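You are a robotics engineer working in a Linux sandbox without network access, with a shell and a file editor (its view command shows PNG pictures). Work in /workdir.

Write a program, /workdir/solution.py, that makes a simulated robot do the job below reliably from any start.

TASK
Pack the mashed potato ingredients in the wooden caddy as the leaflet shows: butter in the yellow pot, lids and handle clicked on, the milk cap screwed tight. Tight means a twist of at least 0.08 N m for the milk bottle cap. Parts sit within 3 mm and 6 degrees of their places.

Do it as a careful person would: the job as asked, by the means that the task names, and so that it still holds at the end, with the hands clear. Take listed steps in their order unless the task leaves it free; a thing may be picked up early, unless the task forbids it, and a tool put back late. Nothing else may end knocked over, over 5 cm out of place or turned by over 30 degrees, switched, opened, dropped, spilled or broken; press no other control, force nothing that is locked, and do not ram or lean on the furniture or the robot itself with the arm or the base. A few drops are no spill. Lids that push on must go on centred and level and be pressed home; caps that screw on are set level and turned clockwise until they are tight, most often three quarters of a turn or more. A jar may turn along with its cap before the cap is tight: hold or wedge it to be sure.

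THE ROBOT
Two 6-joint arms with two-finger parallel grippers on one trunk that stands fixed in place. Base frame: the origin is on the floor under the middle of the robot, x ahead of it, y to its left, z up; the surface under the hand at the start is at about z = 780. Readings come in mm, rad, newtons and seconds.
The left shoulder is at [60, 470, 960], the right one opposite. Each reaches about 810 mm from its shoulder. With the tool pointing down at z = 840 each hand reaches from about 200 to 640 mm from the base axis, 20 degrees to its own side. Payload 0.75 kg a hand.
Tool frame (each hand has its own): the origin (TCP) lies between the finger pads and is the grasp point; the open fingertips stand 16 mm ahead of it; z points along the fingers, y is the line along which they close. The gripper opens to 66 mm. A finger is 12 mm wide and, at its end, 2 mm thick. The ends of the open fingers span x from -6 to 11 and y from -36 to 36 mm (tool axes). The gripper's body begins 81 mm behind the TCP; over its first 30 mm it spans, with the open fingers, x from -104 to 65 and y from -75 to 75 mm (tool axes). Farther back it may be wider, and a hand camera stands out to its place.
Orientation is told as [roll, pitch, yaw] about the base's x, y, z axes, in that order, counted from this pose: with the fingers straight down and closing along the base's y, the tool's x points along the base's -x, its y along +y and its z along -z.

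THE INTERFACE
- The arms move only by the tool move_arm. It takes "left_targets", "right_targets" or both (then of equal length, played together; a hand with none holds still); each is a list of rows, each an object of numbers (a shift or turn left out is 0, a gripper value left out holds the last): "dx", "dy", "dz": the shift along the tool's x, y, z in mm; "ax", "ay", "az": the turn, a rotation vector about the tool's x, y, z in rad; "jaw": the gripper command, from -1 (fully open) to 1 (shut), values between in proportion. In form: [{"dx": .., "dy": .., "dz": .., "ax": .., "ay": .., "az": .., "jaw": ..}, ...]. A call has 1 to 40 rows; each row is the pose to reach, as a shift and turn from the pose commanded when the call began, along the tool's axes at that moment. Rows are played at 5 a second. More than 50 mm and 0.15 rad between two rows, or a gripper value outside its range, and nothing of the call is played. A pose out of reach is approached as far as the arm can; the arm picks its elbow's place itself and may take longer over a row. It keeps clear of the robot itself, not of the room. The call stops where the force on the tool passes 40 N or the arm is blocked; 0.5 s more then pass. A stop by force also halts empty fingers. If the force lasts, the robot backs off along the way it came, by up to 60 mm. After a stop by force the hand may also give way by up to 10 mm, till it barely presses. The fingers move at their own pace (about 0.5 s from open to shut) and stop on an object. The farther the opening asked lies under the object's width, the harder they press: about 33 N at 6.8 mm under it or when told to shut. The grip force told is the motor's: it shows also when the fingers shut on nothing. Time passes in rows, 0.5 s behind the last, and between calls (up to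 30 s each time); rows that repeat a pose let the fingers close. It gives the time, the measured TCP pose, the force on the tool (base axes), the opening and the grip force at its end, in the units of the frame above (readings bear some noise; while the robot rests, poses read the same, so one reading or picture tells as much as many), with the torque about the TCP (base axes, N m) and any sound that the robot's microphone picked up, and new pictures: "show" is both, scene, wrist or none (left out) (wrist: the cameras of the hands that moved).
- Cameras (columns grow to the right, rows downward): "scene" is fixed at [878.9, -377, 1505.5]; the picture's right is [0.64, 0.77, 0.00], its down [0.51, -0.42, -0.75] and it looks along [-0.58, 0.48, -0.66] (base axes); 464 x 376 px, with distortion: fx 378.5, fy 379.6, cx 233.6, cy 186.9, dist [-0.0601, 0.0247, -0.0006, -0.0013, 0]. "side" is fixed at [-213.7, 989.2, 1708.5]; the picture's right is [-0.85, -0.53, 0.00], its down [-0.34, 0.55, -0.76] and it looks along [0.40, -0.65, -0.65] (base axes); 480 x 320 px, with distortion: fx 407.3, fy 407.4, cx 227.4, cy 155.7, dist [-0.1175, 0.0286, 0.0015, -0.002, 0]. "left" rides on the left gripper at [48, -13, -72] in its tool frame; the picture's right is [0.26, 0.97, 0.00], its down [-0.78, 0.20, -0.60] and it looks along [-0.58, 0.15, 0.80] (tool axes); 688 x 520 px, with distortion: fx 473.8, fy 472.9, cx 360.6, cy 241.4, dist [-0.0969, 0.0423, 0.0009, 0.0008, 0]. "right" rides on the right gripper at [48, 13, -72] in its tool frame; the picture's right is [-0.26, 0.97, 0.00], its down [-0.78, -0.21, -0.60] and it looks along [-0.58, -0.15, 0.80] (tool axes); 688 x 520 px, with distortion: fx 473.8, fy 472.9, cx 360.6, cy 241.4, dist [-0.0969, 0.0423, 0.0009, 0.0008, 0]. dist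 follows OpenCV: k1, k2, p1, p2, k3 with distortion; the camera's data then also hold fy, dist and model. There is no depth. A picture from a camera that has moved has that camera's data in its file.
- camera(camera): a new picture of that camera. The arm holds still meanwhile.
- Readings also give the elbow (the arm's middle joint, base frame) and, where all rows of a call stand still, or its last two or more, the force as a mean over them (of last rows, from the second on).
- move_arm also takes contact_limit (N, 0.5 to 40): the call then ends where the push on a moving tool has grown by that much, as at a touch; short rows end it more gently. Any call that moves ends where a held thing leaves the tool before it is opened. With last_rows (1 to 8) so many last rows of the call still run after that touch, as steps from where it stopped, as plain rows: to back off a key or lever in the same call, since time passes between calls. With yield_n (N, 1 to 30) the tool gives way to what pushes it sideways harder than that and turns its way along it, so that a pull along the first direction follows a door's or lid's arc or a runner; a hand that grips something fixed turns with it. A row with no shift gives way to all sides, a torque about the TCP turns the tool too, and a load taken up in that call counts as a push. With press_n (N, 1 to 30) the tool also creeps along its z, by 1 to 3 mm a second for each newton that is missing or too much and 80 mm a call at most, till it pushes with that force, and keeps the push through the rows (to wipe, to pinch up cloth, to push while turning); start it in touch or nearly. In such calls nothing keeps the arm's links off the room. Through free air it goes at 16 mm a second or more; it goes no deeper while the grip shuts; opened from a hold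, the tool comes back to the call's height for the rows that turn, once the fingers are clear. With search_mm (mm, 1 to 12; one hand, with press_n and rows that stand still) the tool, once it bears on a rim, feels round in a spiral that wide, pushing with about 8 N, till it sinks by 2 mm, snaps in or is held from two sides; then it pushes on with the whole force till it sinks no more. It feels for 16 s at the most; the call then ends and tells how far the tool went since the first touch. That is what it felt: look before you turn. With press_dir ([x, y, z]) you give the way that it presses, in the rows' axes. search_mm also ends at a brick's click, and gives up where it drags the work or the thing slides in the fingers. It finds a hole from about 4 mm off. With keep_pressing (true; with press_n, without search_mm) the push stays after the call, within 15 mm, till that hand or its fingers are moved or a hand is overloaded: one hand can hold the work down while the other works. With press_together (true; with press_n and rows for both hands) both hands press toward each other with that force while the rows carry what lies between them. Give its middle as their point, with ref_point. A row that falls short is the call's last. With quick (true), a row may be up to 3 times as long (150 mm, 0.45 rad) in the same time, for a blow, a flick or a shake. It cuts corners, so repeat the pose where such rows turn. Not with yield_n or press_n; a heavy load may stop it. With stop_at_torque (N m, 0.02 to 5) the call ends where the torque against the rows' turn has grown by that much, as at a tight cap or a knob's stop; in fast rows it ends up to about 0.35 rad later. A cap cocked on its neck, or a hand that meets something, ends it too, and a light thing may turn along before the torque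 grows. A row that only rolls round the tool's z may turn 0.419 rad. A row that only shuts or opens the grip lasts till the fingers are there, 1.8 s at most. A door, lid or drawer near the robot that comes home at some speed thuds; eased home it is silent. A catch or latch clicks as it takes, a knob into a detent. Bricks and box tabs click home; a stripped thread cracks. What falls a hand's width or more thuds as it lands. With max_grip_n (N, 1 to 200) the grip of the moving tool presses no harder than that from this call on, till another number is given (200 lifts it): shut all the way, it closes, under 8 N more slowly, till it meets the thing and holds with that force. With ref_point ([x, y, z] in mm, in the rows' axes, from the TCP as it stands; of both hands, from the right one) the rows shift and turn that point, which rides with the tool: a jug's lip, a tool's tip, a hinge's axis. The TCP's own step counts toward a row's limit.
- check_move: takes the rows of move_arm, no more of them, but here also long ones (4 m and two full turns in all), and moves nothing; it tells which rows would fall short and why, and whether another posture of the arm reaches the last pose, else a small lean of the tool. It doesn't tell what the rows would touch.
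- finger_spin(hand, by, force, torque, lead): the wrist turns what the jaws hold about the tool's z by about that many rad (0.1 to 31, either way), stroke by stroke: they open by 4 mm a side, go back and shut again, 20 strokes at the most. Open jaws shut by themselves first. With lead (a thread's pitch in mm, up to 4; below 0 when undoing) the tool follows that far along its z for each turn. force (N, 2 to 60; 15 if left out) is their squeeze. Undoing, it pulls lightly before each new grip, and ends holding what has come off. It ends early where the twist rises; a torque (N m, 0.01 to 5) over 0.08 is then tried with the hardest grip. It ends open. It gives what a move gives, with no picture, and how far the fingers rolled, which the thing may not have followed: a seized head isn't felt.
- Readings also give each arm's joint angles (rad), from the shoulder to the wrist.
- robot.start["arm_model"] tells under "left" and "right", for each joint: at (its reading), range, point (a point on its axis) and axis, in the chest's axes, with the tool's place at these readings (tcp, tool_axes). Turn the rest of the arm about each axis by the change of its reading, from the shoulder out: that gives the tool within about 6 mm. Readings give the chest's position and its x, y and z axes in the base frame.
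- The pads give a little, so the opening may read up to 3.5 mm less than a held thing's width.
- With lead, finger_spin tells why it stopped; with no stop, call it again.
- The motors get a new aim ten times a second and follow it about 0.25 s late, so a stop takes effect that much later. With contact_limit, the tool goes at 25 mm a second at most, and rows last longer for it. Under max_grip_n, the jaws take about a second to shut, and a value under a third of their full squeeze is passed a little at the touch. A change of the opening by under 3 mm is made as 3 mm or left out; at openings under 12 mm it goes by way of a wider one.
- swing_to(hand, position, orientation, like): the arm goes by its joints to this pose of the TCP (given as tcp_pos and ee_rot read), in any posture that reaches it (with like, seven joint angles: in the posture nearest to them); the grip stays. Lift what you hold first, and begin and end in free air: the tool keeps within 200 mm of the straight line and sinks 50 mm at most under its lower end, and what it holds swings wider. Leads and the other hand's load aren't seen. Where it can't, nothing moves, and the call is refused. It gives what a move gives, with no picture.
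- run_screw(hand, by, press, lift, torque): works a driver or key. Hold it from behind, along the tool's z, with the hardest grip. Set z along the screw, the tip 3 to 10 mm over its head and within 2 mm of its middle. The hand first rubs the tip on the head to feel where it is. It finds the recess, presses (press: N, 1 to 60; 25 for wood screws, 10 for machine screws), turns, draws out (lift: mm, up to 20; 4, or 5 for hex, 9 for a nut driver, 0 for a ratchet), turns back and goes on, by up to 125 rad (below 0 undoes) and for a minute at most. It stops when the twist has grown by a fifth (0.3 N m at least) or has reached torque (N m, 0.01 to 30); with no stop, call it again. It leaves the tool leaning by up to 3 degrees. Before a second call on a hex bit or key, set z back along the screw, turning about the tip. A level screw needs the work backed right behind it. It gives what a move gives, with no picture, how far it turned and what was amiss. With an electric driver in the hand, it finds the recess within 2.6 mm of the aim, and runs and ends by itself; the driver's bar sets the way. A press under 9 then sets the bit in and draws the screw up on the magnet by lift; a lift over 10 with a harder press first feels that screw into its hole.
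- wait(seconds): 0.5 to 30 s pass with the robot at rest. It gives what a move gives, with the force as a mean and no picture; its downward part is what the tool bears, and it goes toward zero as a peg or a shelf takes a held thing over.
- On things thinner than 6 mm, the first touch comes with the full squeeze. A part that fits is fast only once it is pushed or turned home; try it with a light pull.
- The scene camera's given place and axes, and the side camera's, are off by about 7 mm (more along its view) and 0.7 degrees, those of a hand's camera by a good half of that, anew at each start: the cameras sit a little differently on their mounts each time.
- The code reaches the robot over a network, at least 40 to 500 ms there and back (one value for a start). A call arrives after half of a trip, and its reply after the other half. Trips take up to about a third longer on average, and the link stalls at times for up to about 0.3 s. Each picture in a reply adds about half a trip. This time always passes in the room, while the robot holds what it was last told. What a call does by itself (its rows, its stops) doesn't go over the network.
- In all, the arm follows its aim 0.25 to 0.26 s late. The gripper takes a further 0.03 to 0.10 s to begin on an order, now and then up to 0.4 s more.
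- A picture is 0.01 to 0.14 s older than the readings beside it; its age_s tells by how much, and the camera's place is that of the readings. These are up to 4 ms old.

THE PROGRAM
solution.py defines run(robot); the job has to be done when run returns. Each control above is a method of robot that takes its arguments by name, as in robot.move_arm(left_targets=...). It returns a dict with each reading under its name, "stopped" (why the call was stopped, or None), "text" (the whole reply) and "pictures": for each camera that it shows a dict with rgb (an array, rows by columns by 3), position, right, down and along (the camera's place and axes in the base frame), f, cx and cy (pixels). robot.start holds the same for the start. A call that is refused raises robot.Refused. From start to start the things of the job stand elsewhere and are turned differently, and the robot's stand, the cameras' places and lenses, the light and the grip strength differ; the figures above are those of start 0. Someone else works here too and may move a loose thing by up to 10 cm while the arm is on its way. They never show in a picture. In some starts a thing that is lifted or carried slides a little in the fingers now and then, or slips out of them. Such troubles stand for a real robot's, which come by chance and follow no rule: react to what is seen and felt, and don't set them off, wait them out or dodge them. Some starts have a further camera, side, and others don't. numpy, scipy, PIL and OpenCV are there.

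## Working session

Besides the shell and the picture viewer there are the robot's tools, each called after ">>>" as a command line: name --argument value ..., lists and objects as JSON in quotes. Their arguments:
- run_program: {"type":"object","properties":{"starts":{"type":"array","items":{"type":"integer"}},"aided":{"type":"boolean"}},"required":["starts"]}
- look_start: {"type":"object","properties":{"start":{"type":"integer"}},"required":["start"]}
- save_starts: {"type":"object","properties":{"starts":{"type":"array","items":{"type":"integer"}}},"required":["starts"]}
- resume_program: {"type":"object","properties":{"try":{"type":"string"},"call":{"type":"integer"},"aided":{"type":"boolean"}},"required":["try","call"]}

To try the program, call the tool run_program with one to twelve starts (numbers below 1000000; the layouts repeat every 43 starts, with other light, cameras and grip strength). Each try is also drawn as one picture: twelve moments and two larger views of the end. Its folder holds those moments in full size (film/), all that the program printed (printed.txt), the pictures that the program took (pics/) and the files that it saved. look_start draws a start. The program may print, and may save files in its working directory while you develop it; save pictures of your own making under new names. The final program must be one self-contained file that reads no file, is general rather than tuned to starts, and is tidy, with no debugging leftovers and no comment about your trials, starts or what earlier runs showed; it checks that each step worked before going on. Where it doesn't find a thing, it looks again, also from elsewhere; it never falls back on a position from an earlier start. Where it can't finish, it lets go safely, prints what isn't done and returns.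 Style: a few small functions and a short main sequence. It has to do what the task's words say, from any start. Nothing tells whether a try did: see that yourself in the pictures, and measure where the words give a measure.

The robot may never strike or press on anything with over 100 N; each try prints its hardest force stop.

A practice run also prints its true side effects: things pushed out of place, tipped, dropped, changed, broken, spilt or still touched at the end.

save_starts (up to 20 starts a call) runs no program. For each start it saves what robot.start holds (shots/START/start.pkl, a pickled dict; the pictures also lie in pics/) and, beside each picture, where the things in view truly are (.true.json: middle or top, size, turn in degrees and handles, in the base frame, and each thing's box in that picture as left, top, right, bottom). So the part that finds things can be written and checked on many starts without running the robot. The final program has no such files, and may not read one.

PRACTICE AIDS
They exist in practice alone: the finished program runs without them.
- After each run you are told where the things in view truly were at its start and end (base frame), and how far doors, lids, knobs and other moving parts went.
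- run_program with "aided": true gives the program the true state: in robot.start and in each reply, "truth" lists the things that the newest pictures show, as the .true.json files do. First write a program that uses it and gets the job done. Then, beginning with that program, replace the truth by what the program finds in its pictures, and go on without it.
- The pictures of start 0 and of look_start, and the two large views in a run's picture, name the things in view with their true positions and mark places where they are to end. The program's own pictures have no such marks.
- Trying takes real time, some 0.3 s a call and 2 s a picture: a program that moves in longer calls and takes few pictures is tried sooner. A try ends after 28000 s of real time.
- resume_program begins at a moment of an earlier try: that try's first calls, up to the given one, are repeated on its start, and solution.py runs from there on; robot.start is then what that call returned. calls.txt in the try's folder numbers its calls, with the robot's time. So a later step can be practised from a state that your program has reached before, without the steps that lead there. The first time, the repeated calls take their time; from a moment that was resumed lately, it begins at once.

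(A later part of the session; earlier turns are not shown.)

```bash
cd /workdir && ls && wc -l src/*.py && cat build.sh devlog.py loadlog.py mont.py t_survey.py
```

```text
__pycache__
an2.py
ba.py
build.sh
cad.py
cad0.pkl
cad1.pkl
ck.py
devlog.py
e1.py
e2.py
eng.py
explore.py
fing.pkl
fing.py
fing2.py
kerr.pkl
kerr.py
kfit.py
kin0.py
lib.py
loadlog.py
mont.py
pics
runs
shots
solution.py
src
start0
t_survey.py
tri.py
v
  163 src/a_geom.py
   41 src/b_model.py
  105 src/c_view.py
  136 src/d_arm.py
   94 src/e_find.py
  539 total
#!/bin/bash
cd /workdir
if [ -n "$1" ]; then cat src/*.py devlog.py "$@" > solution.py; else cat src/*.py > solution.py; fi
cat src/*.py > lib.py
python3 -m py_compile solution.py && wc -l solution.py
import pickle, numpy as np
class Logged:
    def __init__(s,robot):
        s._r=robot; s.Refused=robot.Refused; s.start=robot.start; s._f=open('log.pkl','wb'); s._put('start',{},robot.start); s.n=0
    def _put(s,name,kw,o):
        d={k:v for k,v in o.items() if k!='pictures'}
        d['pictures']={c:{**{k:v for k,v in p.items() if k!='rgb'},'sig':p['rgb'][::40,::40].copy()} for c,p in o.get('pictures',{}).items()}
        pickle.dump((name,kw,d),s._f); s._f.flush()
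    def note(s,**kw):
        pickle.dump(('note',kw,{}),s._f); s._f.flush()
    def __getattr__(s,name):
        f=getattr(s._r,name)
        def call(**kw):
            o=f(**kw); s.n+=1; s._put(name,kw,o); return o
        return call
import pickle, glob, cv2, numpy as np, os
def load(run,pics=True):
    if not os.path.isdir(run): run=glob.glob('/workdir/runs/%s_*'%run)[0]
    fn=glob.glob(run+'/**/log.pkl',recursive=True)[0]
    L=[]; f=open(fn,'rb')
    while True:
        try: L.append(pickle.load(f))
        except EOFError: break
    if pics:
        files={c:sorted(glob.glob(run+'/pics/*_%s.png'%c),key=lambda s:int(os.path.basename(s).split('_')[0])) for c in ['left','right','scene','side']}
        for c in files:
            ps=[o['pictures'][c] for n,k,o in L if c in o.get('pictures',{})]
            fs=files[c]
            if len(fs)==len(ps):
                for p,x in zip(ps,fs): p['file']=x
            else:
                i=0
                for p in ps:
                    for j in range(i,len(fs)):
                        if np.array_equal(cv2.imread(fs[j])[::40,::40,::-1],p['sig']): p['file']=fs[j]; i=j+1; break
    return L
def rgb(p): return cv2.imread(p['file'])[:,:,::-1].copy()
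import sys, cv2, numpy as np
def mont(files,out,cols=3,scale=1.0,labels=None):
    ims=[cv2.imread(f) if isinstance(f,str) else f for f in files]
    h=max(i.shape[0] for i in ims); w=max(i.shape[1] for i in ims)
    rows=(len(ims)+cols-1)//cols
    M=np.zeros((rows*h,cols*w,3),np.uint8)
    for k,i in enumerate(ims):
        r,c=divmod(k,cols); i=i.copy()
        if labels: cv2.putText(i,str(labels[k]),(5,18),0,0.6,(0,255,255),2)
        M[r*h:r*h+i.shape[0],c*w:c*w+i.shape[1]]=i
    if scale!=1: M=cv2.resize(M,None,fx=scale,fy=scale,interpolation=cv2.INTER_CUBIC if scale>1 else cv2.INTER_AREA)
    cv2.imwrite(out,M)
if __name__=='__main__':
    mont(sys.argv[4:],sys.argv[1],int(sys.argv[2]),float(sys.argv[3]),[f[-22:] for f in sys.argv[4:]])


def goto(arm, T):
    q = arm.angles(T)
    if arm.room(q) < 0: print('no room', arm.hand, q); return False
    arm.follow(arm.arc(q) + [q] * 2); return True


def run(robot):
    import time, pickle
    robot = Logged(robot)
    arms = [Arm(robot, h) for h in ('left', 'right')]
    out = []
    def keep(arm, v, tag):
        out.append(dict(hand=arm.hand, pose=v.pose, mount=arm.mount, gap=v.gap, q=arm.joints, tag=tag, quality=getattr(v,'quality',None), call=robot.n))
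    for arm in arms:
        goto(arm, pose([300, arm.side * 330, 1080], DOWN))
    for arm in arms:
        t=time.time()
        v0 = View(robot.start['pictures'][arm.hand], arm.mount, 66)
        goto(arm, camera_pose(arm, np.array([420, 0, 792]), 430, -arm.side * 0.9, 1.05))
        v = arm.snap()
        ok = fit_mount(arm, [v0, v]); v.pose = arm.tool @ arm.mount
        T, sc = search_caddy(v)
        arm.base = inverse(T) @ arm.base; v.pose = arm.tool @ arm.mount
        print(arm.hand, ok, to_twist(T).round(2), round(sc, 2), locate(arm, v, []), v.quality, time.time()-t); keep(arm, v, 'first')
        s = arm.side
        for tg, d, hd, dip in [((0, 0, 0), 340, 0.9, 1.1), ((0, 20, 0), 300, 1.5, 1.0), ((0, 60, 0), 300, 0.3, 1.15), ((20, 190, 0), 340, 0.5, 1.2), ((20, 270, 0), 340, 1.4, 1.15), ((20,400,0),330,1.4,1.15), ((20, 400, 0), 300, 0.0, 1.15), ((30, 290, 0), 300, 0.0, 1.1)]:
            if not goto(arm, camera_pose(arm, np.array(tg) * [1, s, 1], d, -s * hd, dip)): continue
            v = arm.snap(); p = v.pose; ok = locate(arm, v, [])
            print(' ', tg, ok, np.round(v.quality, 2), (to_twist(inverse(p) @ v.pose) * [1, 1, 1, 57, 57, 57]).round(2)); keep(arm, v, 'survey')
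        print(' errors', arm.errors.round(3), time.time()-t)
    pickle.dump((out, [(a.base, a.errors, a.mount, a.sightings) for a in arms]), open('views.pkl', 'wb'))
```

```bash
cd /workdir && cat src/a_geom.py src/b_model.py src/c_view.py
```

```text
"""Packs the mash kit into its caddy, in the order of the leaflet.

All places are in the caddy's frame (mm): the origin lies under the caddy's middle on the board's top, x points away
from the robot, y to its left, z up. Each arm learns its own errors from pictures of the caddy and the board.
"""
import cv2
import numpy as np
from scipy.spatial import ConvexHull
from scipy.spatial.transform import Rotation


# ---------------------------------------------------------------- poses

X, Y, Z = np.eye(3)
DOWN = np.diag([-1.0, 1.0, -1.0])


def turn(vector):
    return cv2.Rodrigues(np.asarray(vector, float))[0]


def pose(place=(0, 0, 0), axes=np.eye(3)):
    T = np.eye(4)
    T[:3, :3], T[:3, 3] = axes, place
    return T


def inverse(T):
    return pose(-T[:3, :3].T @ T[:3, 3], T[:3, :3].T)


def apply(T, points):
    return points @ T[:3, :3].T + T[:3, 3]


def from_twist(x):
    return pose(x[:3], turn(x[3:]))


def to_twist(T):
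    return np.concatenate([T[:3, 3], Rotation.from_matrix(T[:3, :3]).as_rotvec()])


def shifted(T, by):
    return pose(T[:3, 3] + by, T[:3, :3])


def between(A, B, share):
    return A @ from_twist(to_twist(inverse(A) @ B) * share)


def unit(v):
    return v / (np.linalg.norm(v, axis=-1, keepdims=True) + 1e-12)


def spread(*deviations):
    return np.diag(np.square(deviations))


def in_outer_frame(T, covariance):
    """A twist's covariance in the frame T, told in the frame that T is given in."""
    R = T[:3, :3]
    A = np.block([[R, np.cross(T[:3, 3], R.T).T], [np.zeros((3, 3)), R]])
    return A @ covariance @ A.T


def slopes(function, x, steps):
    """The Jacobian of a pose-valued function, as twists in the outer frame."""
    back = inverse(function(x))
    return np.array([to_twist(function(x + d) @ back) / step for d, step in zip(np.diag(steps), steps)]).T


# ---------------------------------------------------------------- shapes

class Solid:
    """A convex body, for hiding and for collisions."""

    def __init__(self, corners):
        self.corners = np.array(corners, float)
        planes = ConvexHull(self.corners).equations
        self.planes = planes[np.unique(planes.round(4), axis=0, return_index=True)[1]]

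    def distance(self, points):
        return (points @ self.planes[:, :3].T + self.planes[:, 3]).max(-1)

    def hides(self, eye, points, grown):
        a = self.planes[:, :3] @ eye + self.planes[:, 3] - grown
        b = points @ self.planes[:, :3].T + self.planes[:, 3] - grown
        t = a / (a - b + 1e-12)
        enter = np.where((a > 0) & (b < 0), t, 0).max(1)
        leave = np.where((a < 0) & (b > 0), t, 1).min(1)
        return (enter < leave) & ~((a > 0) & (b > 0)).any(1)


class Shape:
    """Solids, edge samples (point, direction), outlines of round bodies, and coloured surface samples."""

    def __init__(self, solids=(), lines=(), cones=(), skin=()):
        self.solids, self.lines, self.cones, self.skin = list(solids), list(lines), list(cones), list(skin)

    def __add__(self, other):
        return Shape(self.solids + other.solids, self.lines + other.lines, self.cones + other.cones,
                     self.skin + other.skin)

    def edges(self, eye):
        found = list(self.lines)
        for T, r0, z0, r1, z1 in self.cones:
            x, y, z = apply(inverse(T), eye)
            cosine = (r0 + (r1 - r0) / (z1 - z0) * (z - z0)) / max(np.hypot(x, y), 1e-6)
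            for side in (1, -1) if abs(cosine) < 1 else ():
                angle = np.arctan2(y, x) + side * np.arccos(cosine)
                out = np.array([np.cos(angle), np.sin(angle), 0])
                found.append(line(apply(T, r0 * out + z0 * Z), apply(T, r1 * out + z1 * Z), 3))
        return np.vstack(found)

    def hides(self, eye, points, grown=-0.4):
        hidden = np.zeros(len(points), bool)
        for solid in self.solids:
            hidden |= solid.hides(eye, points, grown)
        return hidden

    def distance(self, points):
        return np.min([solid.distance(points) for solid in self.solids], axis=0)


def line(a, b, gap):
    a, b = np.array(a, float), np.array(b, float)
    n = max(int(np.linalg.norm(b - a) / gap), 1)
    return np.c_[a + np.outer((np.arange(n) + 0.5) / n, b - a), np.tile(unit(b - a), (n, 1))]


def circle(radius, z, n, T=np.eye(4)):
    angle = np.arange(n) * 2 * np.pi / n
    out = np.c_[np.cos(angle), np.sin(angle), np.zeros(n)]
    return np.c_[apply(T, radius * out + z * Z), np.cross(Z, out) @ T[:3, :3].T]


def corners(xs, ys, zs):
    return np.array([[x, y, z] for x in xs for y in ys for z in zs], float)


def frame(xs, ys, z, gap):
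    ring = corners(xs, ys, [z])[[0, 1, 3, 2]]
    return [line(a, b, gap) for a, b in zip(ring, np.roll(ring, 1, axis=0))]


def block(xs, ys, zs):
    return Shape([Solid(corners(xs, ys, zs))])


def box(xs, ys, zs, gap=3):
    uprights = [line(c, [c[0], c[1], zs[1]], gap) for c in corners(xs, ys, zs[:1])]
    return block(xs, ys, zs) + Shape(lines=frame(xs, ys, zs[0], gap) + frame(xs, ys, zs[1], gap) + uprights)


def turned(profile, rims, T=np.eye(4)):
    """A body of revolution from (radius, height) pairs; rims are the circles that show as edges."""
    shape = Shape(lines=[circle(r, z, int(10 + 1.4 * r), T) for r, z in rims])
    for (r0, z0), (r1, z1) in zip(profile, profile[1:]):
        if z1 > z0:
            ends = np.vstack([circle(r0, z0, 16, T), circle(r1, z1, 16, T)])[:, :3]
            shape += Shape([Solid(ends)], cones=[(T, r0, z0, r1, z1)])
    return shape


# ---------------------------------------------------------------- the kit and the gripper

BOARD_X, BOARD_Y, TABLE = (-115, 174), (-420, 420), -12
WALL_TOP, FLOOR = 33, 7


def caddy_shape():
    outer, inner = ((-79, 79), (-116, 116)), ((-71.2, 71.2), (-108.4, 108.4))
    shape = Shape(lines=frame(*outer, WALL_TOP, 5) + frame(*inner, WALL_TOP, 6) + frame(*outer, 0, 7))
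    shape.lines += [line(c, c + WALL_TOP * Z, 5) for c in corners(*outer, [0])]
    shape += block(*outer, (0, FLOOR))
    for side in (1, -1):
        shape += block((side * inner[0][1], side * outer[0][1]), outer[1], (0, WALL_TOP))
        shape += block(outer[0], (side * inner[1][1], side * outer[1][1]), (0, WALL_TOP))
        shape += turned([(9.5, 0), (9.5, 33.4)], [(9.5, 33.4)], pose([0, side * 125.2, 0]))
    return shape


def board_shape():
    shape = block(BOARD_X, BOARD_Y, (TABLE, 0)) + Shape(lines=frame(BOARD_X, BOARD_Y, 0, 8))
    for side in (1, -1):
        shape += turned([(11, 0), (11, 27.3)], [(11, 27.3), (11, 0)], pose([144.5, side * 125.2, 0]))
    return shape


def finger_shape(gap):
    """Both fingers in the tool's frame."""
    blade = [[8.5, 0, 15.9], [-1.2, 0, 15.9], [8.5, 2.2, 15.9], [-1.2, 2.2, 15.9], [-23.4, 6.1, -45],
             [17, 19.4, -25], [17, 4, -25], [-30, 8, -64], [21, 35, -64], [-30, 35, -64]]
    knuckle = [[x, y, z] for y in (4, 24) for x, z in ((16, -33), (22, -40), (25, -50), (24, -80), (-30, -80))]
    shape = Shape()
    for side in (1, -1):
        own = [(np.array(points) + gap / 2 * Y) * [1, side, 1] for points in (blade, knuckle)]
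        outline = [line(own[0][a], own[0][b], 2) for a, b in ((1, 4), (2, 5), (0, 1))]
        shape += Shape([Solid(points) for points in own], outline)
    return shape


SCENE = caddy_shape() + board_shape()


# ---------------------------------------------------------------- pictures

class View:
    """One picture of a hand's camera, with the camera's pose and the fingers that stand in front of it."""

    def __init__(self, picture, mount, gap):
        self.rgb = picture["rgb"]
        self.size = np.array(self.rgb.shape[1::-1])
        self.focal = np.array([picture["f"], picture.get("fy", picture["f"])])
        self.centre = np.array([picture["cx"], picture["cy"]])
        self.lens = np.array(picture.get("dist", np.zeros(5)))
        self.pose, self.mount, self.gap = np.eye(4), mount, gap
        self.fingers = finger_shape(gap)
        self.covers = []
        logs = np.log(cv2.GaussianBlur(self.rgb.astype(np.float32), (0, 0), 0.7) + 30)
        grey = logs.mean(2, keepdims=True)
        self.layers = np.dstack([0.6 * grey, 2 * (logs - grey)])

    def pixels(self, points):
        """Where points in the camera's frame fall in the picture."""
        x = points[..., :2] / np.maximum(points[..., 2:], 1e-3)
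        r2 = np.minimum((x * x).sum(-1, keepdims=True), 4)
        k1, k2, p1, p2 = self.lens[:4]
        skew = 2 * (x[..., :1] * p2 + x[..., 1:] * p1)
        return (x * (1 + k1 * r2 + k2 * r2 * r2 + skew) + r2 * [p2, p1]) * self.focal + self.centre

    def frames(self, points):
        uv = self.pixels(points)
        return (points[..., 2] > 15) & ((uv > 4) & (uv < self.size - 5)).all(-1)

    def sees(self, points, bodies):
        """Which points lie in the picture, hidden neither by the fingers nor by the (shape, pose) pairs."""
        seen = self.frames(apply(inverse(self.pose), points))
        for shape, T, grown in [(self.fingers, self.pose @ inverse(self.mount), 0.7)] + [(*b, -0.4) for b in bodies]:
            back = inverse(T)
            seen[seen] = ~shape.hides(apply(back, self.pose[:3, 3]), apply(back, points[seen]), grown)
        return seen

    def outline(self, T, edges):
        """Pixels and normals of edge samples whose frame is T, seen from the camera."""
        points = apply(T, edges[:, :3])
        uv = self.pixels(points)
        along = unit(self.pixels(points + 0.1 * edges[:, 3:] @ T[:3, :3].T) - uv)
        return uv, along[:, ::-1] * [1, -1]

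    def steps(self, uv, normals, reach):
        """The four strongest steps of colour along each normal: their offsets and strengths."""
        offsets = np.arange(-reach - 2, reach + 3)
        profile = 0
        for aside in range(-2, 3):
            at = (uv[:, None] + offsets[:, None] * normals[:, None] + aside * normals[:, None, ::-1] * [1, -1])
            profile += cv2.remap(self.layers, at.astype(np.float32), None, cv2.INTER_LINEAR,
                                 borderMode=cv2.BORDER_REPLICATE) / 5
        slope = np.linalg.norm(profile[:, 2:] - profile[:, :-2], axis=2)
        a, b, c = slope[:, :-2], slope[:, 1:-1], slope[:, 2:]
        peaks = np.where((b >= a) & (b > c), b, 0)
        exact = offsets[2:-2] + np.clip(0.5 * (a - c) / np.minimum(a - 2 * b + c, -1e-6), -0.5, 0.5)
        best = np.argsort(-peaks, axis=1)[:, :4]
        return np.take_along_axis(exact, best, 1), np.take_along_axis(peaks, best, 1)


class Match:
    """The edges of a shape that one view shows, with the steps of colour near them."""

    def __init__(self, view, shape, T, bodies, width, hidden=True):
        self.view = view
        edges = shape.edges(apply(inverse(T), view.pose[:3, 3]))
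        points = apply(T, edges[:, :3])
        seen = view.sees(points, [(shape, T)] + bodies) if hidden else view.frames(apply(inverse(view.pose), points))
        self.points = edges[seen, :3]
        if seen.any():
            self.uv, self.normals = view.outline(inverse(view.pose) @ T, edges[seen])
            self.offsets, self.strengths = view.steps(self.uv, self.normals, int(2 + 1.8 * width))

    def pull(self, T, width):
        """Jacobian, residuals (pixels) and weights for a twist in the shape's frame."""
        own = inverse(self.view.pose) @ T
        points = apply(own, self.points)
        uv = self.view.pixels(points)
        gradient = np.stack([((self.view.pixels(points + 0.01 * axis) - uv) * self.normals).sum(1) * 100
                             for axis in own[:3, :3].T], axis=1)
        misses = self.offsets - ((uv - self.uv) * self.normals).sum(1, keepdims=True)
        merit = np.minimum(self.strengths / 0.1, 1) ** 2 * np.exp(-0.5 * (misses / width) ** 2)
        pick = np.arange(len(uv)), merit.argmax(1)
        return np.c_[gradient, np.cross(self.points, gradient)], misses[pick], merit[pick]


class Fit:
    """The pose near a guess at which a shape's edges best lie on those of the views."""

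    def __init__(self, shape, guess, doubt, views, bodies=(), widths=(4, 2, 1), hidden=True):
        self.pose, prior = guess, np.linalg.inv(doubt)
        for width in widths:
            matches = [Match(view, shape, self.pose, list(bodies) + view.covers, width, hidden) for view in views]
            matches = [match for match in matches if len(match.points)]
            self.count, self.quality, self.knowledge = 0, 0.0, np.zeros((6, 6))
            for _ in range(4 if matches else 0):
                J, misses, merit = map(np.concatenate, zip(*(match.pull(self.pose, width) for match in matches)))
                weighted = J.T * merit / (width ** 2 + 2 * misses ** 2)
                self.count, self.quality, self.knowledge = len(merit), merit.mean(), weighted @ J
                pull = weighted @ misses + prior @ to_twist(inverse(self.pose) @ guess)
                self.pose = self.pose @ from_twist(np.linalg.solve(self.knowledge + prior, pull))
        self.doubt = np.linalg.inv(self.knowledge + prior)
```

```bash
cd /workdir && cat src/d_arm.py src/e_find.py
```

```text
# ---------------------------------------------------------------- the arms

OPEN = 66.0
SLACK = np.array([2.0, 13.0, 5.0, 2.0, 3.5, 3.0]) / 1000
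ERROR_SIZES = np.array([40, 40, 8, 0.012, 0.012, 0.08, 0.04, 0.04, 0.06, 0.06, 0.07, 1, 1, 1.5, 0.004, 0.004])
VIEW_NOISE = spread(0.4, 0.4, 0.5, 0.0015, 0.0015, 0.001)


class Arm:
    """An arm in terms of its read joint angles, and the errors that lead from these to its true pose."""

    def __init__(self, robot, hand):
        self.robot, self.hand, self.side = robot, hand, 1 if hand == "left" else -1
        model = robot.start["arm_model"][hand]
        points = np.array(model["point"] + [model["tcp"]])[[1, 3, 5, 7]]
        self.shoulder = points[0] + robot.start["chest position"]
        self.lengths = np.linalg.norm(np.diff(points, axis=0), axis=1)
        self.base, self.errors, self.error_doubt = pose(self.shoulder), np.zeros(16), spread(*ERROR_SIZES)
        self.sightings, self.play, self.grip_limit = [], np.zeros(6), 200
        self.read(robot.start)
        picture = robot.start["pictures"][hand]
        axes = Rotation.from_matrix(np.array([picture[key] for key in ("right", "down", "along")]).T).as_matrix()
        self.mount = inverse(self.true(self.joints)) @ pose(picture["position"], axes)

    def read(self, reply):
        axes = Rotation.from_euler("xyz", reply[self.hand + "_ee_rot"]).as_matrix() @ DOWN
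        self.joints = self.solve(pose(reply[self.hand + "_tcp_pos"] - self.shoulder, axes))
        self.gap, self.reply = reply[self.hand + "_finger_gap"], reply

    # kinematics

    def chain(self, q):
        """The tool's pose from the shoulder, for joint angles counted from the arm standing straight up."""
        swivel = turn(q[0] * Z)
        upper, fore = swivel @ turn(q[1] * Y), swivel @ turn((q[1] + q[2]) * Y)
        tool = fore @ turn(q[3] * Z) @ turn(q[4] * Y) @ turn(q[5] * Z)
        return pose(self.lengths @ [upper[:, 2], fore[:, 2], tool[:, 2]], tool)

    def solve(self, T):
        a, b, c = self.lengths
        wrist = T[:3, 3] - c * T[:3, 2]
        elbow = np.arccos(np.clip((wrist @ wrist - a * a - b * b) / (2 * a * b), -1, 1))
        swivel = np.arctan2(wrist[1], wrist[0])
        lean = np.arctan2(np.hypot(*wrist[:2]), wrist[2]) - np.arctan2(b * np.sin(elbow), a + b * np.cos(elbow))
        R = (turn(swivel * Z) @ turn((lean + elbow) * Y)).T @ T[:3, :3]
        return np.array([swivel, lean, elbow, np.arctan2(R[1, 2], R[0, 2]), np.arccos(np.clip(R[2, 2], -1, 1)),
                         np.arctan2(R[2, 1], -R[2, 0])])

    def true(self, q, errors=None):
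        e = self.errors if errors is None else errors
        return self.base @ pose(e[:3], turn([e[3], e[4], 0])) @ self.chain(q + e[5:11]) @ from_twist([*e[11:], 0])

    def angles(self, T):
        """The readings at which the tool truly is at T."""
        e = self.errors
        root = self.base @ pose(e[:3], turn([e[3], e[4], 0]))
        return self.solve(inverse(root) @ T @ inverse(from_twist([*e[11:], 0]))) - e[5:11]

    @property
    def tool(self):
        return self.true(self.joints)

    def room(self, q):
        """How far (rad) a posture lies inside the joints' ranges and away from the stretched arm and wrist."""
        elbow = min(q[2], q[2] + self.errors[7])
        return min(elbow - 0.3, 2.8 - q[2], 1.38 - q[1], 2.2 - abs(q[0]), 1.5 - abs(q[3]), q[4] - 0.3,
                   2.15 - q[4], 2.95 - abs(q[5]))

    # calibration

    def learn(self, camera, knowledge):
        """Takes in where the camera truly is and fits the arm's errors to all such sightings."""
        weight = knowledge @ np.linalg.inv(np.eye(6) + in_outer_frame(camera, VIEW_NOISE) @ knowledge)
        self.sightings.append((self.joints, inverse(camera @ inverse(self.mount)), weight))
        for _ in range(3 if len(self.sightings) < 5 else 1):
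            normal = np.diag(ERROR_SIZES ** -2.0)
            pull = -normal @ self.errors
            for q, back, weight in self.sightings:
                J = slopes(lambda e: self.true(q, e), self.errors, ERROR_SIZES / 1000)
                miss = to_twist(self.true(q) @ back)
                weighted = J.T @ weight / (1 + (len(self.sightings) > 4) * (miss @ weight @ miss) / 30)
                normal, pull = normal + weighted @ J, pull - weighted @ miss
            self.errors, self.error_doubt = self.errors + np.linalg.solve(normal, pull), np.linalg.inv(normal)

    def camera_doubt(self):
        J = slopes(lambda e: self.true(self.joints, e), self.errors, ERROR_SIZES / 1000)
        return J @ self.error_doubt @ J.T + in_outer_frame(self.tool @ self.mount, VIEW_NOISE)

    def snap(self):
        reply = self.robot.move_arm(**{self.hand + "_targets": [{}]}, show="none")
        self.read(reply)
        view = View(self.robot.camera(camera=self.hand)["pictures"][self.hand], self.mount, self.gap)
        view.pose = self.tool @ self.mount
        return view

    # motion

    def play_rows(self, path, gap=None, **options):
        """Plays read joint angles as rows; a joint that turns back is first led through its friction's slack."""
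        start, play, last = self.joints, self.play, self.joints
        back, rows = inverse(self.chain(start + play * SLACK)), []
        for q in path:
            play = np.where(np.abs(q - last) > 1e-4, np.clip(play + (q - last) / 0.0015, -1, 1), play)
            shift = to_twist(back @ self.chain(q + play * SLACK))
            rows.append(dict(zip(("dx", "dy", "dz", "ax", "ay", "az"), map(float, shift))))
            last = q
        if gap is not None:
            rows = [dict(row, jaw=float(np.clip(1 - 2 * gap / OPEN, -1, 1))) for row in rows]
        self.read(self.robot.move_arm(**{self.hand + "_targets": rows}, **options))
        self.play = play
        return self.reply

    def follow(self, path, **options):
        for first in range(0, len(path), 24):
            if self.play_rows(path[first:first + 24], **options)["stopped"]:
                return False
        return True

    def arc(self, goal, pace=1.0):
        """A smooth way through joint space."""
        shares = np.linspace(0, 1, 9)
        poses = [self.chain(self.joints + share * (goal - self.joints)) for share in shares]
        moves = np.array([to_twist(inverse(A) @ B) for A, B in zip(poses, poses[1:])])
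        worst = max(np.linalg.norm(moves[:, :3], axis=1).max() / 36, np.linalg.norm(moves[:, 3:], axis=1).max() / 0.11)
        t = np.linspace(0, 1, int(8 * 1.3 * worst / pace) + 3)[1:]
        eased = t - 0.3 * np.sin(2 * np.pi * t) / (2 * np.pi)
        return [self.joints + share * (goal - self.joints) for share in eased]

    def straight(self, T, step):
        """A straight way for the tool, in rows of so many mm."""
        start = self.tool
        move = to_twist(inverse(start) @ T)
        n = int(max(np.linalg.norm(move[:3]), 300 * np.linalg.norm(move[3:])) / step) + 1
        return [self.angles(between(start, T, k / n)) for k in range(1, n + 1)]


# ---------------------------------------------------------------- finding the caddy

def sample(view, layer, points):
    """A picture layer's values at points in the camera's frame; zero outside the picture."""
    uv = np.clip(view.pixels(points), 0, view.size - 1).astype(int)
    return layer[uv[..., 1], uv[..., 0]] * view.frames(points)


def unfingered(view):
    """1 where the picture shows something other than the fingers."""
    u, v = np.meshgrid(*(np.arange(2, n, 4.0) for n in view.size))
    matrix = np.array([[view.focal[0], 0, view.centre[0]], [0, view.focal[1], view.centre[1]], [0, 0, 1]])
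    rays = cv2.undistortPoints(np.dstack([u, v]).reshape(-1, 1, 2), matrix, view.lens)[:, 0]
    hidden = view.fingers.hides(view.mount[:3, 3], apply(view.mount, 300 * np.c_[rays, np.ones(len(rays))]), 1.0)
    return cv2.resize(1 - hidden.reshape(u.shape).astype(np.float32), tuple(view.size.tolist()))


def climb(score, doubt, rounds=7, tries=150):
    """The twist that scores best, by sampling ever more narrowly from a Gaussian."""
    random, root = np.random.default_rng(0), np.linalg.cholesky(doubt)
    middle, width = np.zeros(6), np.full(6, 1.3)
    for _ in range(rounds):
        draws = middle + width * random.normal(size=(tries, 6))
        elite = draws[np.argsort([0.002 * z @ z - score(root @ z) for z in draws])[:tries // 8]]
        middle, width = elite.mean(0), 0.7 * elite.std(0) + 0.3 * width
    return root @ middle


def caddy_score(view):
    """A function that tells how well a pose of the caddy puts red-brown inside its outline and pale wood around."""
    logs = np.log(cv2.GaussianBlur(view.rgb.astype(np.float32), (0, 0), 2) + 8)
    clear = unfingered(view)
    red = (np.clip(logs[..., 0] - logs[..., 1], 0.2, 0.6) - 0.4) * 5 * clear
    wood = np.clip((logs[..., 1] - logs[..., 2]) * 6, 0, 1) * np.maximum(-red, 0)
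    inner = np.vstack(frame((-76, 76), (-113, 113), WALL_TOP, 10) + frame((-45, 45), (-80, 80), WALL_TOP, 16))[:, :3]
    outer = np.vstack(frame((-86, 86), (-123, 123), 0, 10) + frame((-84, 84), (-121, 121), WALL_TOP, 10))[:, :3]
    body, back = block((-81, 81), (-118, 118), (-1, WALL_TOP + 1)), inverse(view.pose)

    def score(T):
        around = outer[~body.hides(apply(inverse(T), view.pose[:3, 3]), outer)]
        inside = sample(view, red, apply(back @ T, inner)).mean()
        return (inside + sample(view, wood - np.maximum(red, 0), apply(back @ T, around)).mean()) / 2
    return score


def fit_mount(arm, views):
    """Finds how the camera sits on the hand from the fingers in its pictures."""
    for view in views:
        view.pose = arm.mount
    shape, doubt = finger_shape(views[0].gap), in_outer_frame(arm.mount, spread(2.5, 2.5, 5, 0.008, 0.008, 0.008))
    starts = [pose(arm.mount[:3, :3] @ c) for c in corners((-3, 0, 3), (-3, 0, 3), (0,))]
    fits = [Fit(shape, T, doubt, views, widths=(14, 8, 4, 2, 1, 1), hidden=False) for T in starts]
    best = max(fits, key=lambda fit: fit.quality)
    arm.mount = inverse(best.pose) @ arm.mount
    for view in views:
        view.mount = arm.mount
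    return best.quality > 0.4


def locate(arm, view, bodies):
    """Corrects the view's pose by the edges of the caddy and board, and lets the arm learn from it."""
    doubt, predicted, widths = arm.camera_doubt(), view.pose, (3, 2, 1)
    if np.trace(in_outer_frame(inverse(pose(view.pose[:3, 3] + 300 * view.pose[:3, 2])), doubt)[:3, :3]) > 12:
        score = caddy_score(view)
        view.pose = inverse(from_twist(climb(lambda x: score(from_twist(x)), doubt))) @ view.pose
        widths = (8, 6, 4, 3, 2, 1, 1)
    fit = Fit(SCENE, np.eye(4), doubt, [view], bodies, widths)
    view.quality = fit.quality, fit.count
    if fit.quality > 0.45 and fit.count > 40:
        view.pose = inverse(fit.pose) @ view.pose
        arm.learn(view.pose, fit.knowledge)
        return True
    view.pose = predicted
    return False


def search_caddy(view):
    """The caddy's rough pose in the frame of the view's pose, and how well it scores."""
    score = caddy_score(view)
    poses = [pose([x, y, 792], turn(yaw * Z)) for x in range(240, 640, 16) for y in range(-260, 260, 16)
             for yaw in (-0.25, 0, 0.25)]
    best = max(poses, key=score)
    best = best @ from_twist(climb(lambda x: score(best @ from_twist(x)), spread(8, 8, 3, 1e-4, 1e-4, 0.1), 4, 80))
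    return best, score(best)


def camera_pose(arm, target, distance, heading, dip):
    """The tool's pose at which the camera looks at target from that far, along a heading and so far below level."""
    along = turn(heading * Z) @ turn(dip * Y) @ X
    right = turn(heading * Z) @ Y
    camera = pose(target - distance * along, np.array([right, np.cross(along, right), along]).T)
    return camera @ inverse(arm.mount)
```

View /workdir/start0/pics/000_scene.png

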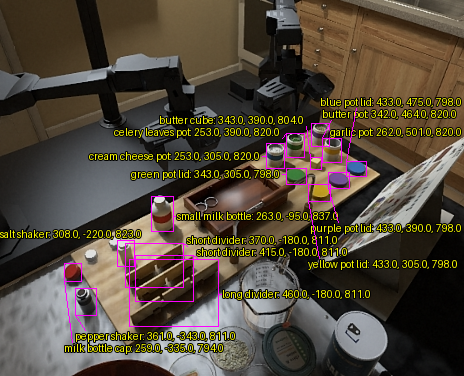

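```bash
cd /workdir && ls runs runs/008_start0 runs/008_start0/pics runs/008_start3/pics && cat runs/008_start0/printed.txt | head -60; cat eng.py | head -80
```

```text
runs:
003_start3
004_start0
005_start11
005_start2
006_start2
007_start2
008_start0
008_start3

runs/008_start0:
calls.txt
film
film.png
log.pkl
pics
printed.txt
solution.py
views.pkl

runs/008_start0/pics:
000_left.json
000_left.png
000_right.json
000_right.png
000_scene.json
000_scene.png
000_side.json
000_side.png
006_left.json
006_left.png
010_left.json
010_left.png
013_left.json
013_left.png
018_left.json
018_left.png
021_left.json
021_left.png
025_left.json
025_left.png
028_left.json
028_left.png
032_left.json
032_left.png
035_left.json
035_left.png
039_right.json
039_right.png
043_right.json
043_right.png
046_right.json
046_right.png
051_right.json
051_right.png
054_right.json
054_right.png
058_right.json
058_right.png
061_right.json
061_right.png
065_right.json
065_right.png
068_right.json
068_right.png

runs/008_start3/pics:
000_left.json
000_left.png
000_right.json
000_right.png
000_scene.json
000_scene.png
000_side.json
000_side.png
006_left.json
006_left.png
010_left.json
010_left.png
013_left.json
013_left.png
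017_left.json
017_left.png
020_left.json
020_left.png
024_right.json
024_right.png
028_right.json
028_right.png
032_right.json
032_right.png
036_right.json
036_right.png
039_right.json
039_right.png
043_right.json
043_right.png
046_right.json
046_right.png
050_right.json
050_right.png
053_right.json
053_right.png
left True [ 3.0099e+02  9.0450e+01  7.9107e+02 -0.0000e+00  0.0000e+00 -4.0000e-02] 0.22 True (np.float64(0.8324008216665169), 418) 6.343684911727905
  (0, 0, 0) True [  0.77 543.  ] [ 1.28  0.39  0.66  0.15  0.11 -0.01]
  (0, 20, 0) True [  0.79 527.  ] [ 0.38  0.51  0.56  0.05 -0.31  0.18]
  (0, 60, 0) True [  0.8 444. ] [-0.01  0.43 -0.18  0.02  0.19  0.08]
  (20, 190, 0) True [  0.81 388.  ] [-0.93  0.41 -0.11 -0.08  0.12  0.06]
  (20, 270, 0) True [  0.86 383.  ] [ 0.75  1.21 -0.27  0.02 -0.18 -0.04]
  (20, 400, 0) True [  0.9 145. ] [ 0.01  1.09 -0.21 -0.04 -0.07 -0.06]
  (20, 400, 0) True [ 0.91 93.  ] [-0.26 -0.06 -0.09 -0.02 -0.04 -0.02]
  (30, 290, 0) True [  0.74 134.  ] [-0.49  0.12 -0.34  0.06  0.05  0.04]
 errors [-2.519e+00 -3.786e+00 -3.346e+00  7.000e-03  4.000e-03 -5.900e-02
 -9.000e-03  1.000e-03  6.700e-02 -1.000e-03 -3.100e-02  2.800e-01
  1.010e-01  7.500e-02  1.000e-03 -4.000e-03] 33.46870756149292
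right True [ 3.1053e+02  8.0200e+01  7.9452e+02 -0.0000e+00 -0.0000e+00 -2.0000e-02] 0.27 True (np.float64(0.48894753454464546), 511) 5.507170915603638
  (0, 0, 0) False [3.10e-01 5.23e+02] [0. 0. 0. 0. 0. 0.]
  (0, 20, 0) False [2.70e-01 5.12e+02] [0. 0. 0. 0. 0. 0.]
  (0, 60, 0) False [2.60e-01 4.11e+02] [0. 0. 0. 0. 0. 0.]
  (20, 190, 0) False [3.40e-01 3.96e+02] [0. 0. 0. 0. 0. 0.]
  (20, 270, 0) False [3.30e-01 3.82e+02] [0. 0. 0. 0. 0. 0.]
  (20, 400, 0) False [  0.34 165.  ] [0. 0. 0. 0. 0. 0.]
  (20, 400, 0) True [ 0.47 90.  ] [-0.91 -1.52 -1.4  -0.03 -0.27 -0.18]
  (30, 290, 0) False [  0.35 116.  ] [0. 0. 0. 0. 0. 0.]
 errors [-8.262e+00 -5.099e+00  5.620e-01  0.000e+00  9.000e-03 -4.000e-02
  3.000e-02  2.600e-02  5.000e-02 -6.600e-02  2.000e-02 -5.600e-02
 -2.170e-01 -4.000e-03  0.000e+00 -1.000e-03] 36.08844327926636
import numpy as np, cv2
from scipy.spatial import ConvexHull
from scipy.spatial.transform import Rotation as Rot
def rv(v): return cv2.Rodrigues(np.asarray(v,float))[0]
def pose(p=(0,0,0),R=np.eye(3)):
    T=np.eye(4); T[:3,:3]=R; T[:3,3]=p; return T
def inv(T): return pose(-T[:3,:3].T@T[:3,3],T[:3,:3].T)
def app(T,P): return P@T[:3,:3].T+T[:3,3]
def tw(x): return pose(x[:3],rv(x[3:6]))
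def hull(P):
    e=ConvexHull(np.array(P,float)).equations; return e[np.unique(e.round(4),axis=0,return_index=True)[1]]
def boxpts(lo,hi): return np.array([[x,y,z] for x in (lo[0],hi[0]) for y in (lo[1],hi[1]) for z in (lo[2],hi[2])],float)
def cylpts(c,r,z0,z1,n=12):
    a=np.arange(n)*2*np.pi/n; return np.array([[c[0]+r*np.cos(t),c[1]+r*np.sin(t),z] for t in a for z in (z0,z1)])
def hidden(eye,P,planes,margin=-0.4):
    a=planes[:,:3]@eye+planes[:,3]-margin; b=P@planes[:,:3].T+planes[:,3]-margin
    with np.errstate(all='ignore'): t=a/(a-b)
    t0=np.where((a>0)&(b<0),t,0).max(1); t1=np.where((a<0)&(b>0),t,1).min(1)
    return (t0<t1)&~((a>0)&(b>0)).any(1)
class View:
    def __init__(s,p,rgb):
        s.p=p; s.rgb=rgb; s.f=np.array([p['f'],p['fy']]); s.c=np.array([p['cx'],p['cy']]); s.d=np.array(p['dist'])
        R=np.array([p['right'],p['down'],p['along']]).T; u,_,v=np.linalg.svd(R); s.T=pose(p['position'],u@v)
    def feat(s):
        im=np.log(cv2.GaussianBlur(s.rgb.astype(np.float32),(0,0),0.7)+30); m=im.mean(2,keepdims=True)
        return np.dstack([m*0.6,(im-m)*2])
    def pix(s,C):
        x=C[:,:2]/np.maximum(C[:,2:],1e-3); r2=np.minimum((x*x).sum(1,keepdims=True),4); k1,k2,p1,p2=s.d[:4]
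        xy=2*x[:,:1]*x[:,1:]
        return (x*(1+k1*r2+k2*r2*r2)+np.c_[p1*xy+p2*(r2+2*x[:,:1]**2),p2*xy+p1*(r2+2*x[:,1:]**2)])*s.f+s.c
    def inside(s,C,m=4):
        uv=s.pix(C); h,w=s.rgb.shape[:2]
        return (C[:,2]>15)&(uv[:,0]>m)&(uv[:,0]<w-1-m)&(uv[:,1]>m)&(uv[:,1]<h-1-m)
def cands(F,uv,n,L,K=4):
    t=np.c_[-n[:,1],n[:,0]]; s=np.arange(-L-2,L+2.1,1.0); prof=0
    for o in (-2,-1,0,1,2):
        g=(uv[:,None]+s[None,:,None]*n[:,None]+o*t[:,None]).astype(np.float32)
        prof=prof+cv2.remap(F,g[...,0],g[...,1],cv2.INTER_LINEAR,borderMode=cv2.BORDER_REPLICATE)/5
    G=np.linalg.norm(prof[:,2:]-prof[:,:-2],axis=2); a,b,c=G[:,:-2],G[:,1:-1],G[:,2:]
    pk=np.where((b>=a)&(b>c),b,0); off=s[2:-2]+np.clip(0.5*(a-c)/np.minimum(a-2*b+c,-1e-6),-.5,.5)
    i=np.argsort(-pk,1)[:,:K]
    return np.take_along_axis(off,i,1),np.take_along_axis(pk,i,1)
def line(a,b,n):
    a=np.array(a,float);b=np.array(b,float); t=((np.arange(n)+.5)/n)[:,None]
    return np.c_[a+(b-a)*t,np.tile((b-a)/np.linalg.norm(b-a),(n,1))]
def circle(c,r,n):
    a=np.arange(n)*2*np.pi/n; return np.c_[c[0]+r*np.cos(a),c[1]+r*np.sin(a),0*a+c[2],-np.sin(a),np.cos(a),0*a]
def sides(c,r0,z0,r1,z1,eye,n):
    d=eye[:2]-c[:2]; D=np.linalg.norm(d); k=(r1-r0)/(z1-z0); q=(r0+k*(eye[2]-z0))/D
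    out=[]
    for sg in (1,-1):
        a=np.arctan2(d[1],d[0])+sg*np.arccos(np.clip(q,-1,1)); u=np.array([np.cos(a),np.sin(a)])
        out.append(line([*(c[:2]+r0*u),z0],[*(c[:2]+r1*u),z1],n))
    return np.vstack(out)
def normals(v,T,E):
    C=app(T,E[:,:3]); uv=v.pix(C); t=v.pix(C+E[:,3:6]@T[:3,:3].T*0.1)-uv; t/=np.linalg.norm(t,axis=1,keepdims=True)+1e-12
    return uv,np.c_[t[:,1],-t[:,0]]
def choose(off,st,d,sig):
    w=np.minimum(st/0.12,1)**2*np.exp(-0.5*((off-d[:,None])/sig)**2); i=w.argmax(1); k=np.arange(len(d))
    return off[k,i],w[k,i]
def draw(v,T,E,col=(0,255,0),im=None,sc=2):
    if im is None: im=cv2.resize((255*(v.rgb[:,:,::-1]/255.)**0.7).astype(np.uint8),None,fx=sc,fy=sc,interpolation=cv2.INTER_CUBIC)
    for u in (v.pix(app(T,E[:,:3]))+.5)*sc-.5:
        if np.abs(u).max()<5000: cv2.circle(im,tuple((u*16).round().astype(int)),14,col,-1,cv2.LINE_AA,4)
    return im
```

```bash
cd /workdir && python3 mont.py v/a.png 3 0.75 runs/008_start0/pics/{006,010,021,025}_left.png runs/008_start0/pics/{039,043,054,058,068}_right.png
```

```text
(no output)
```

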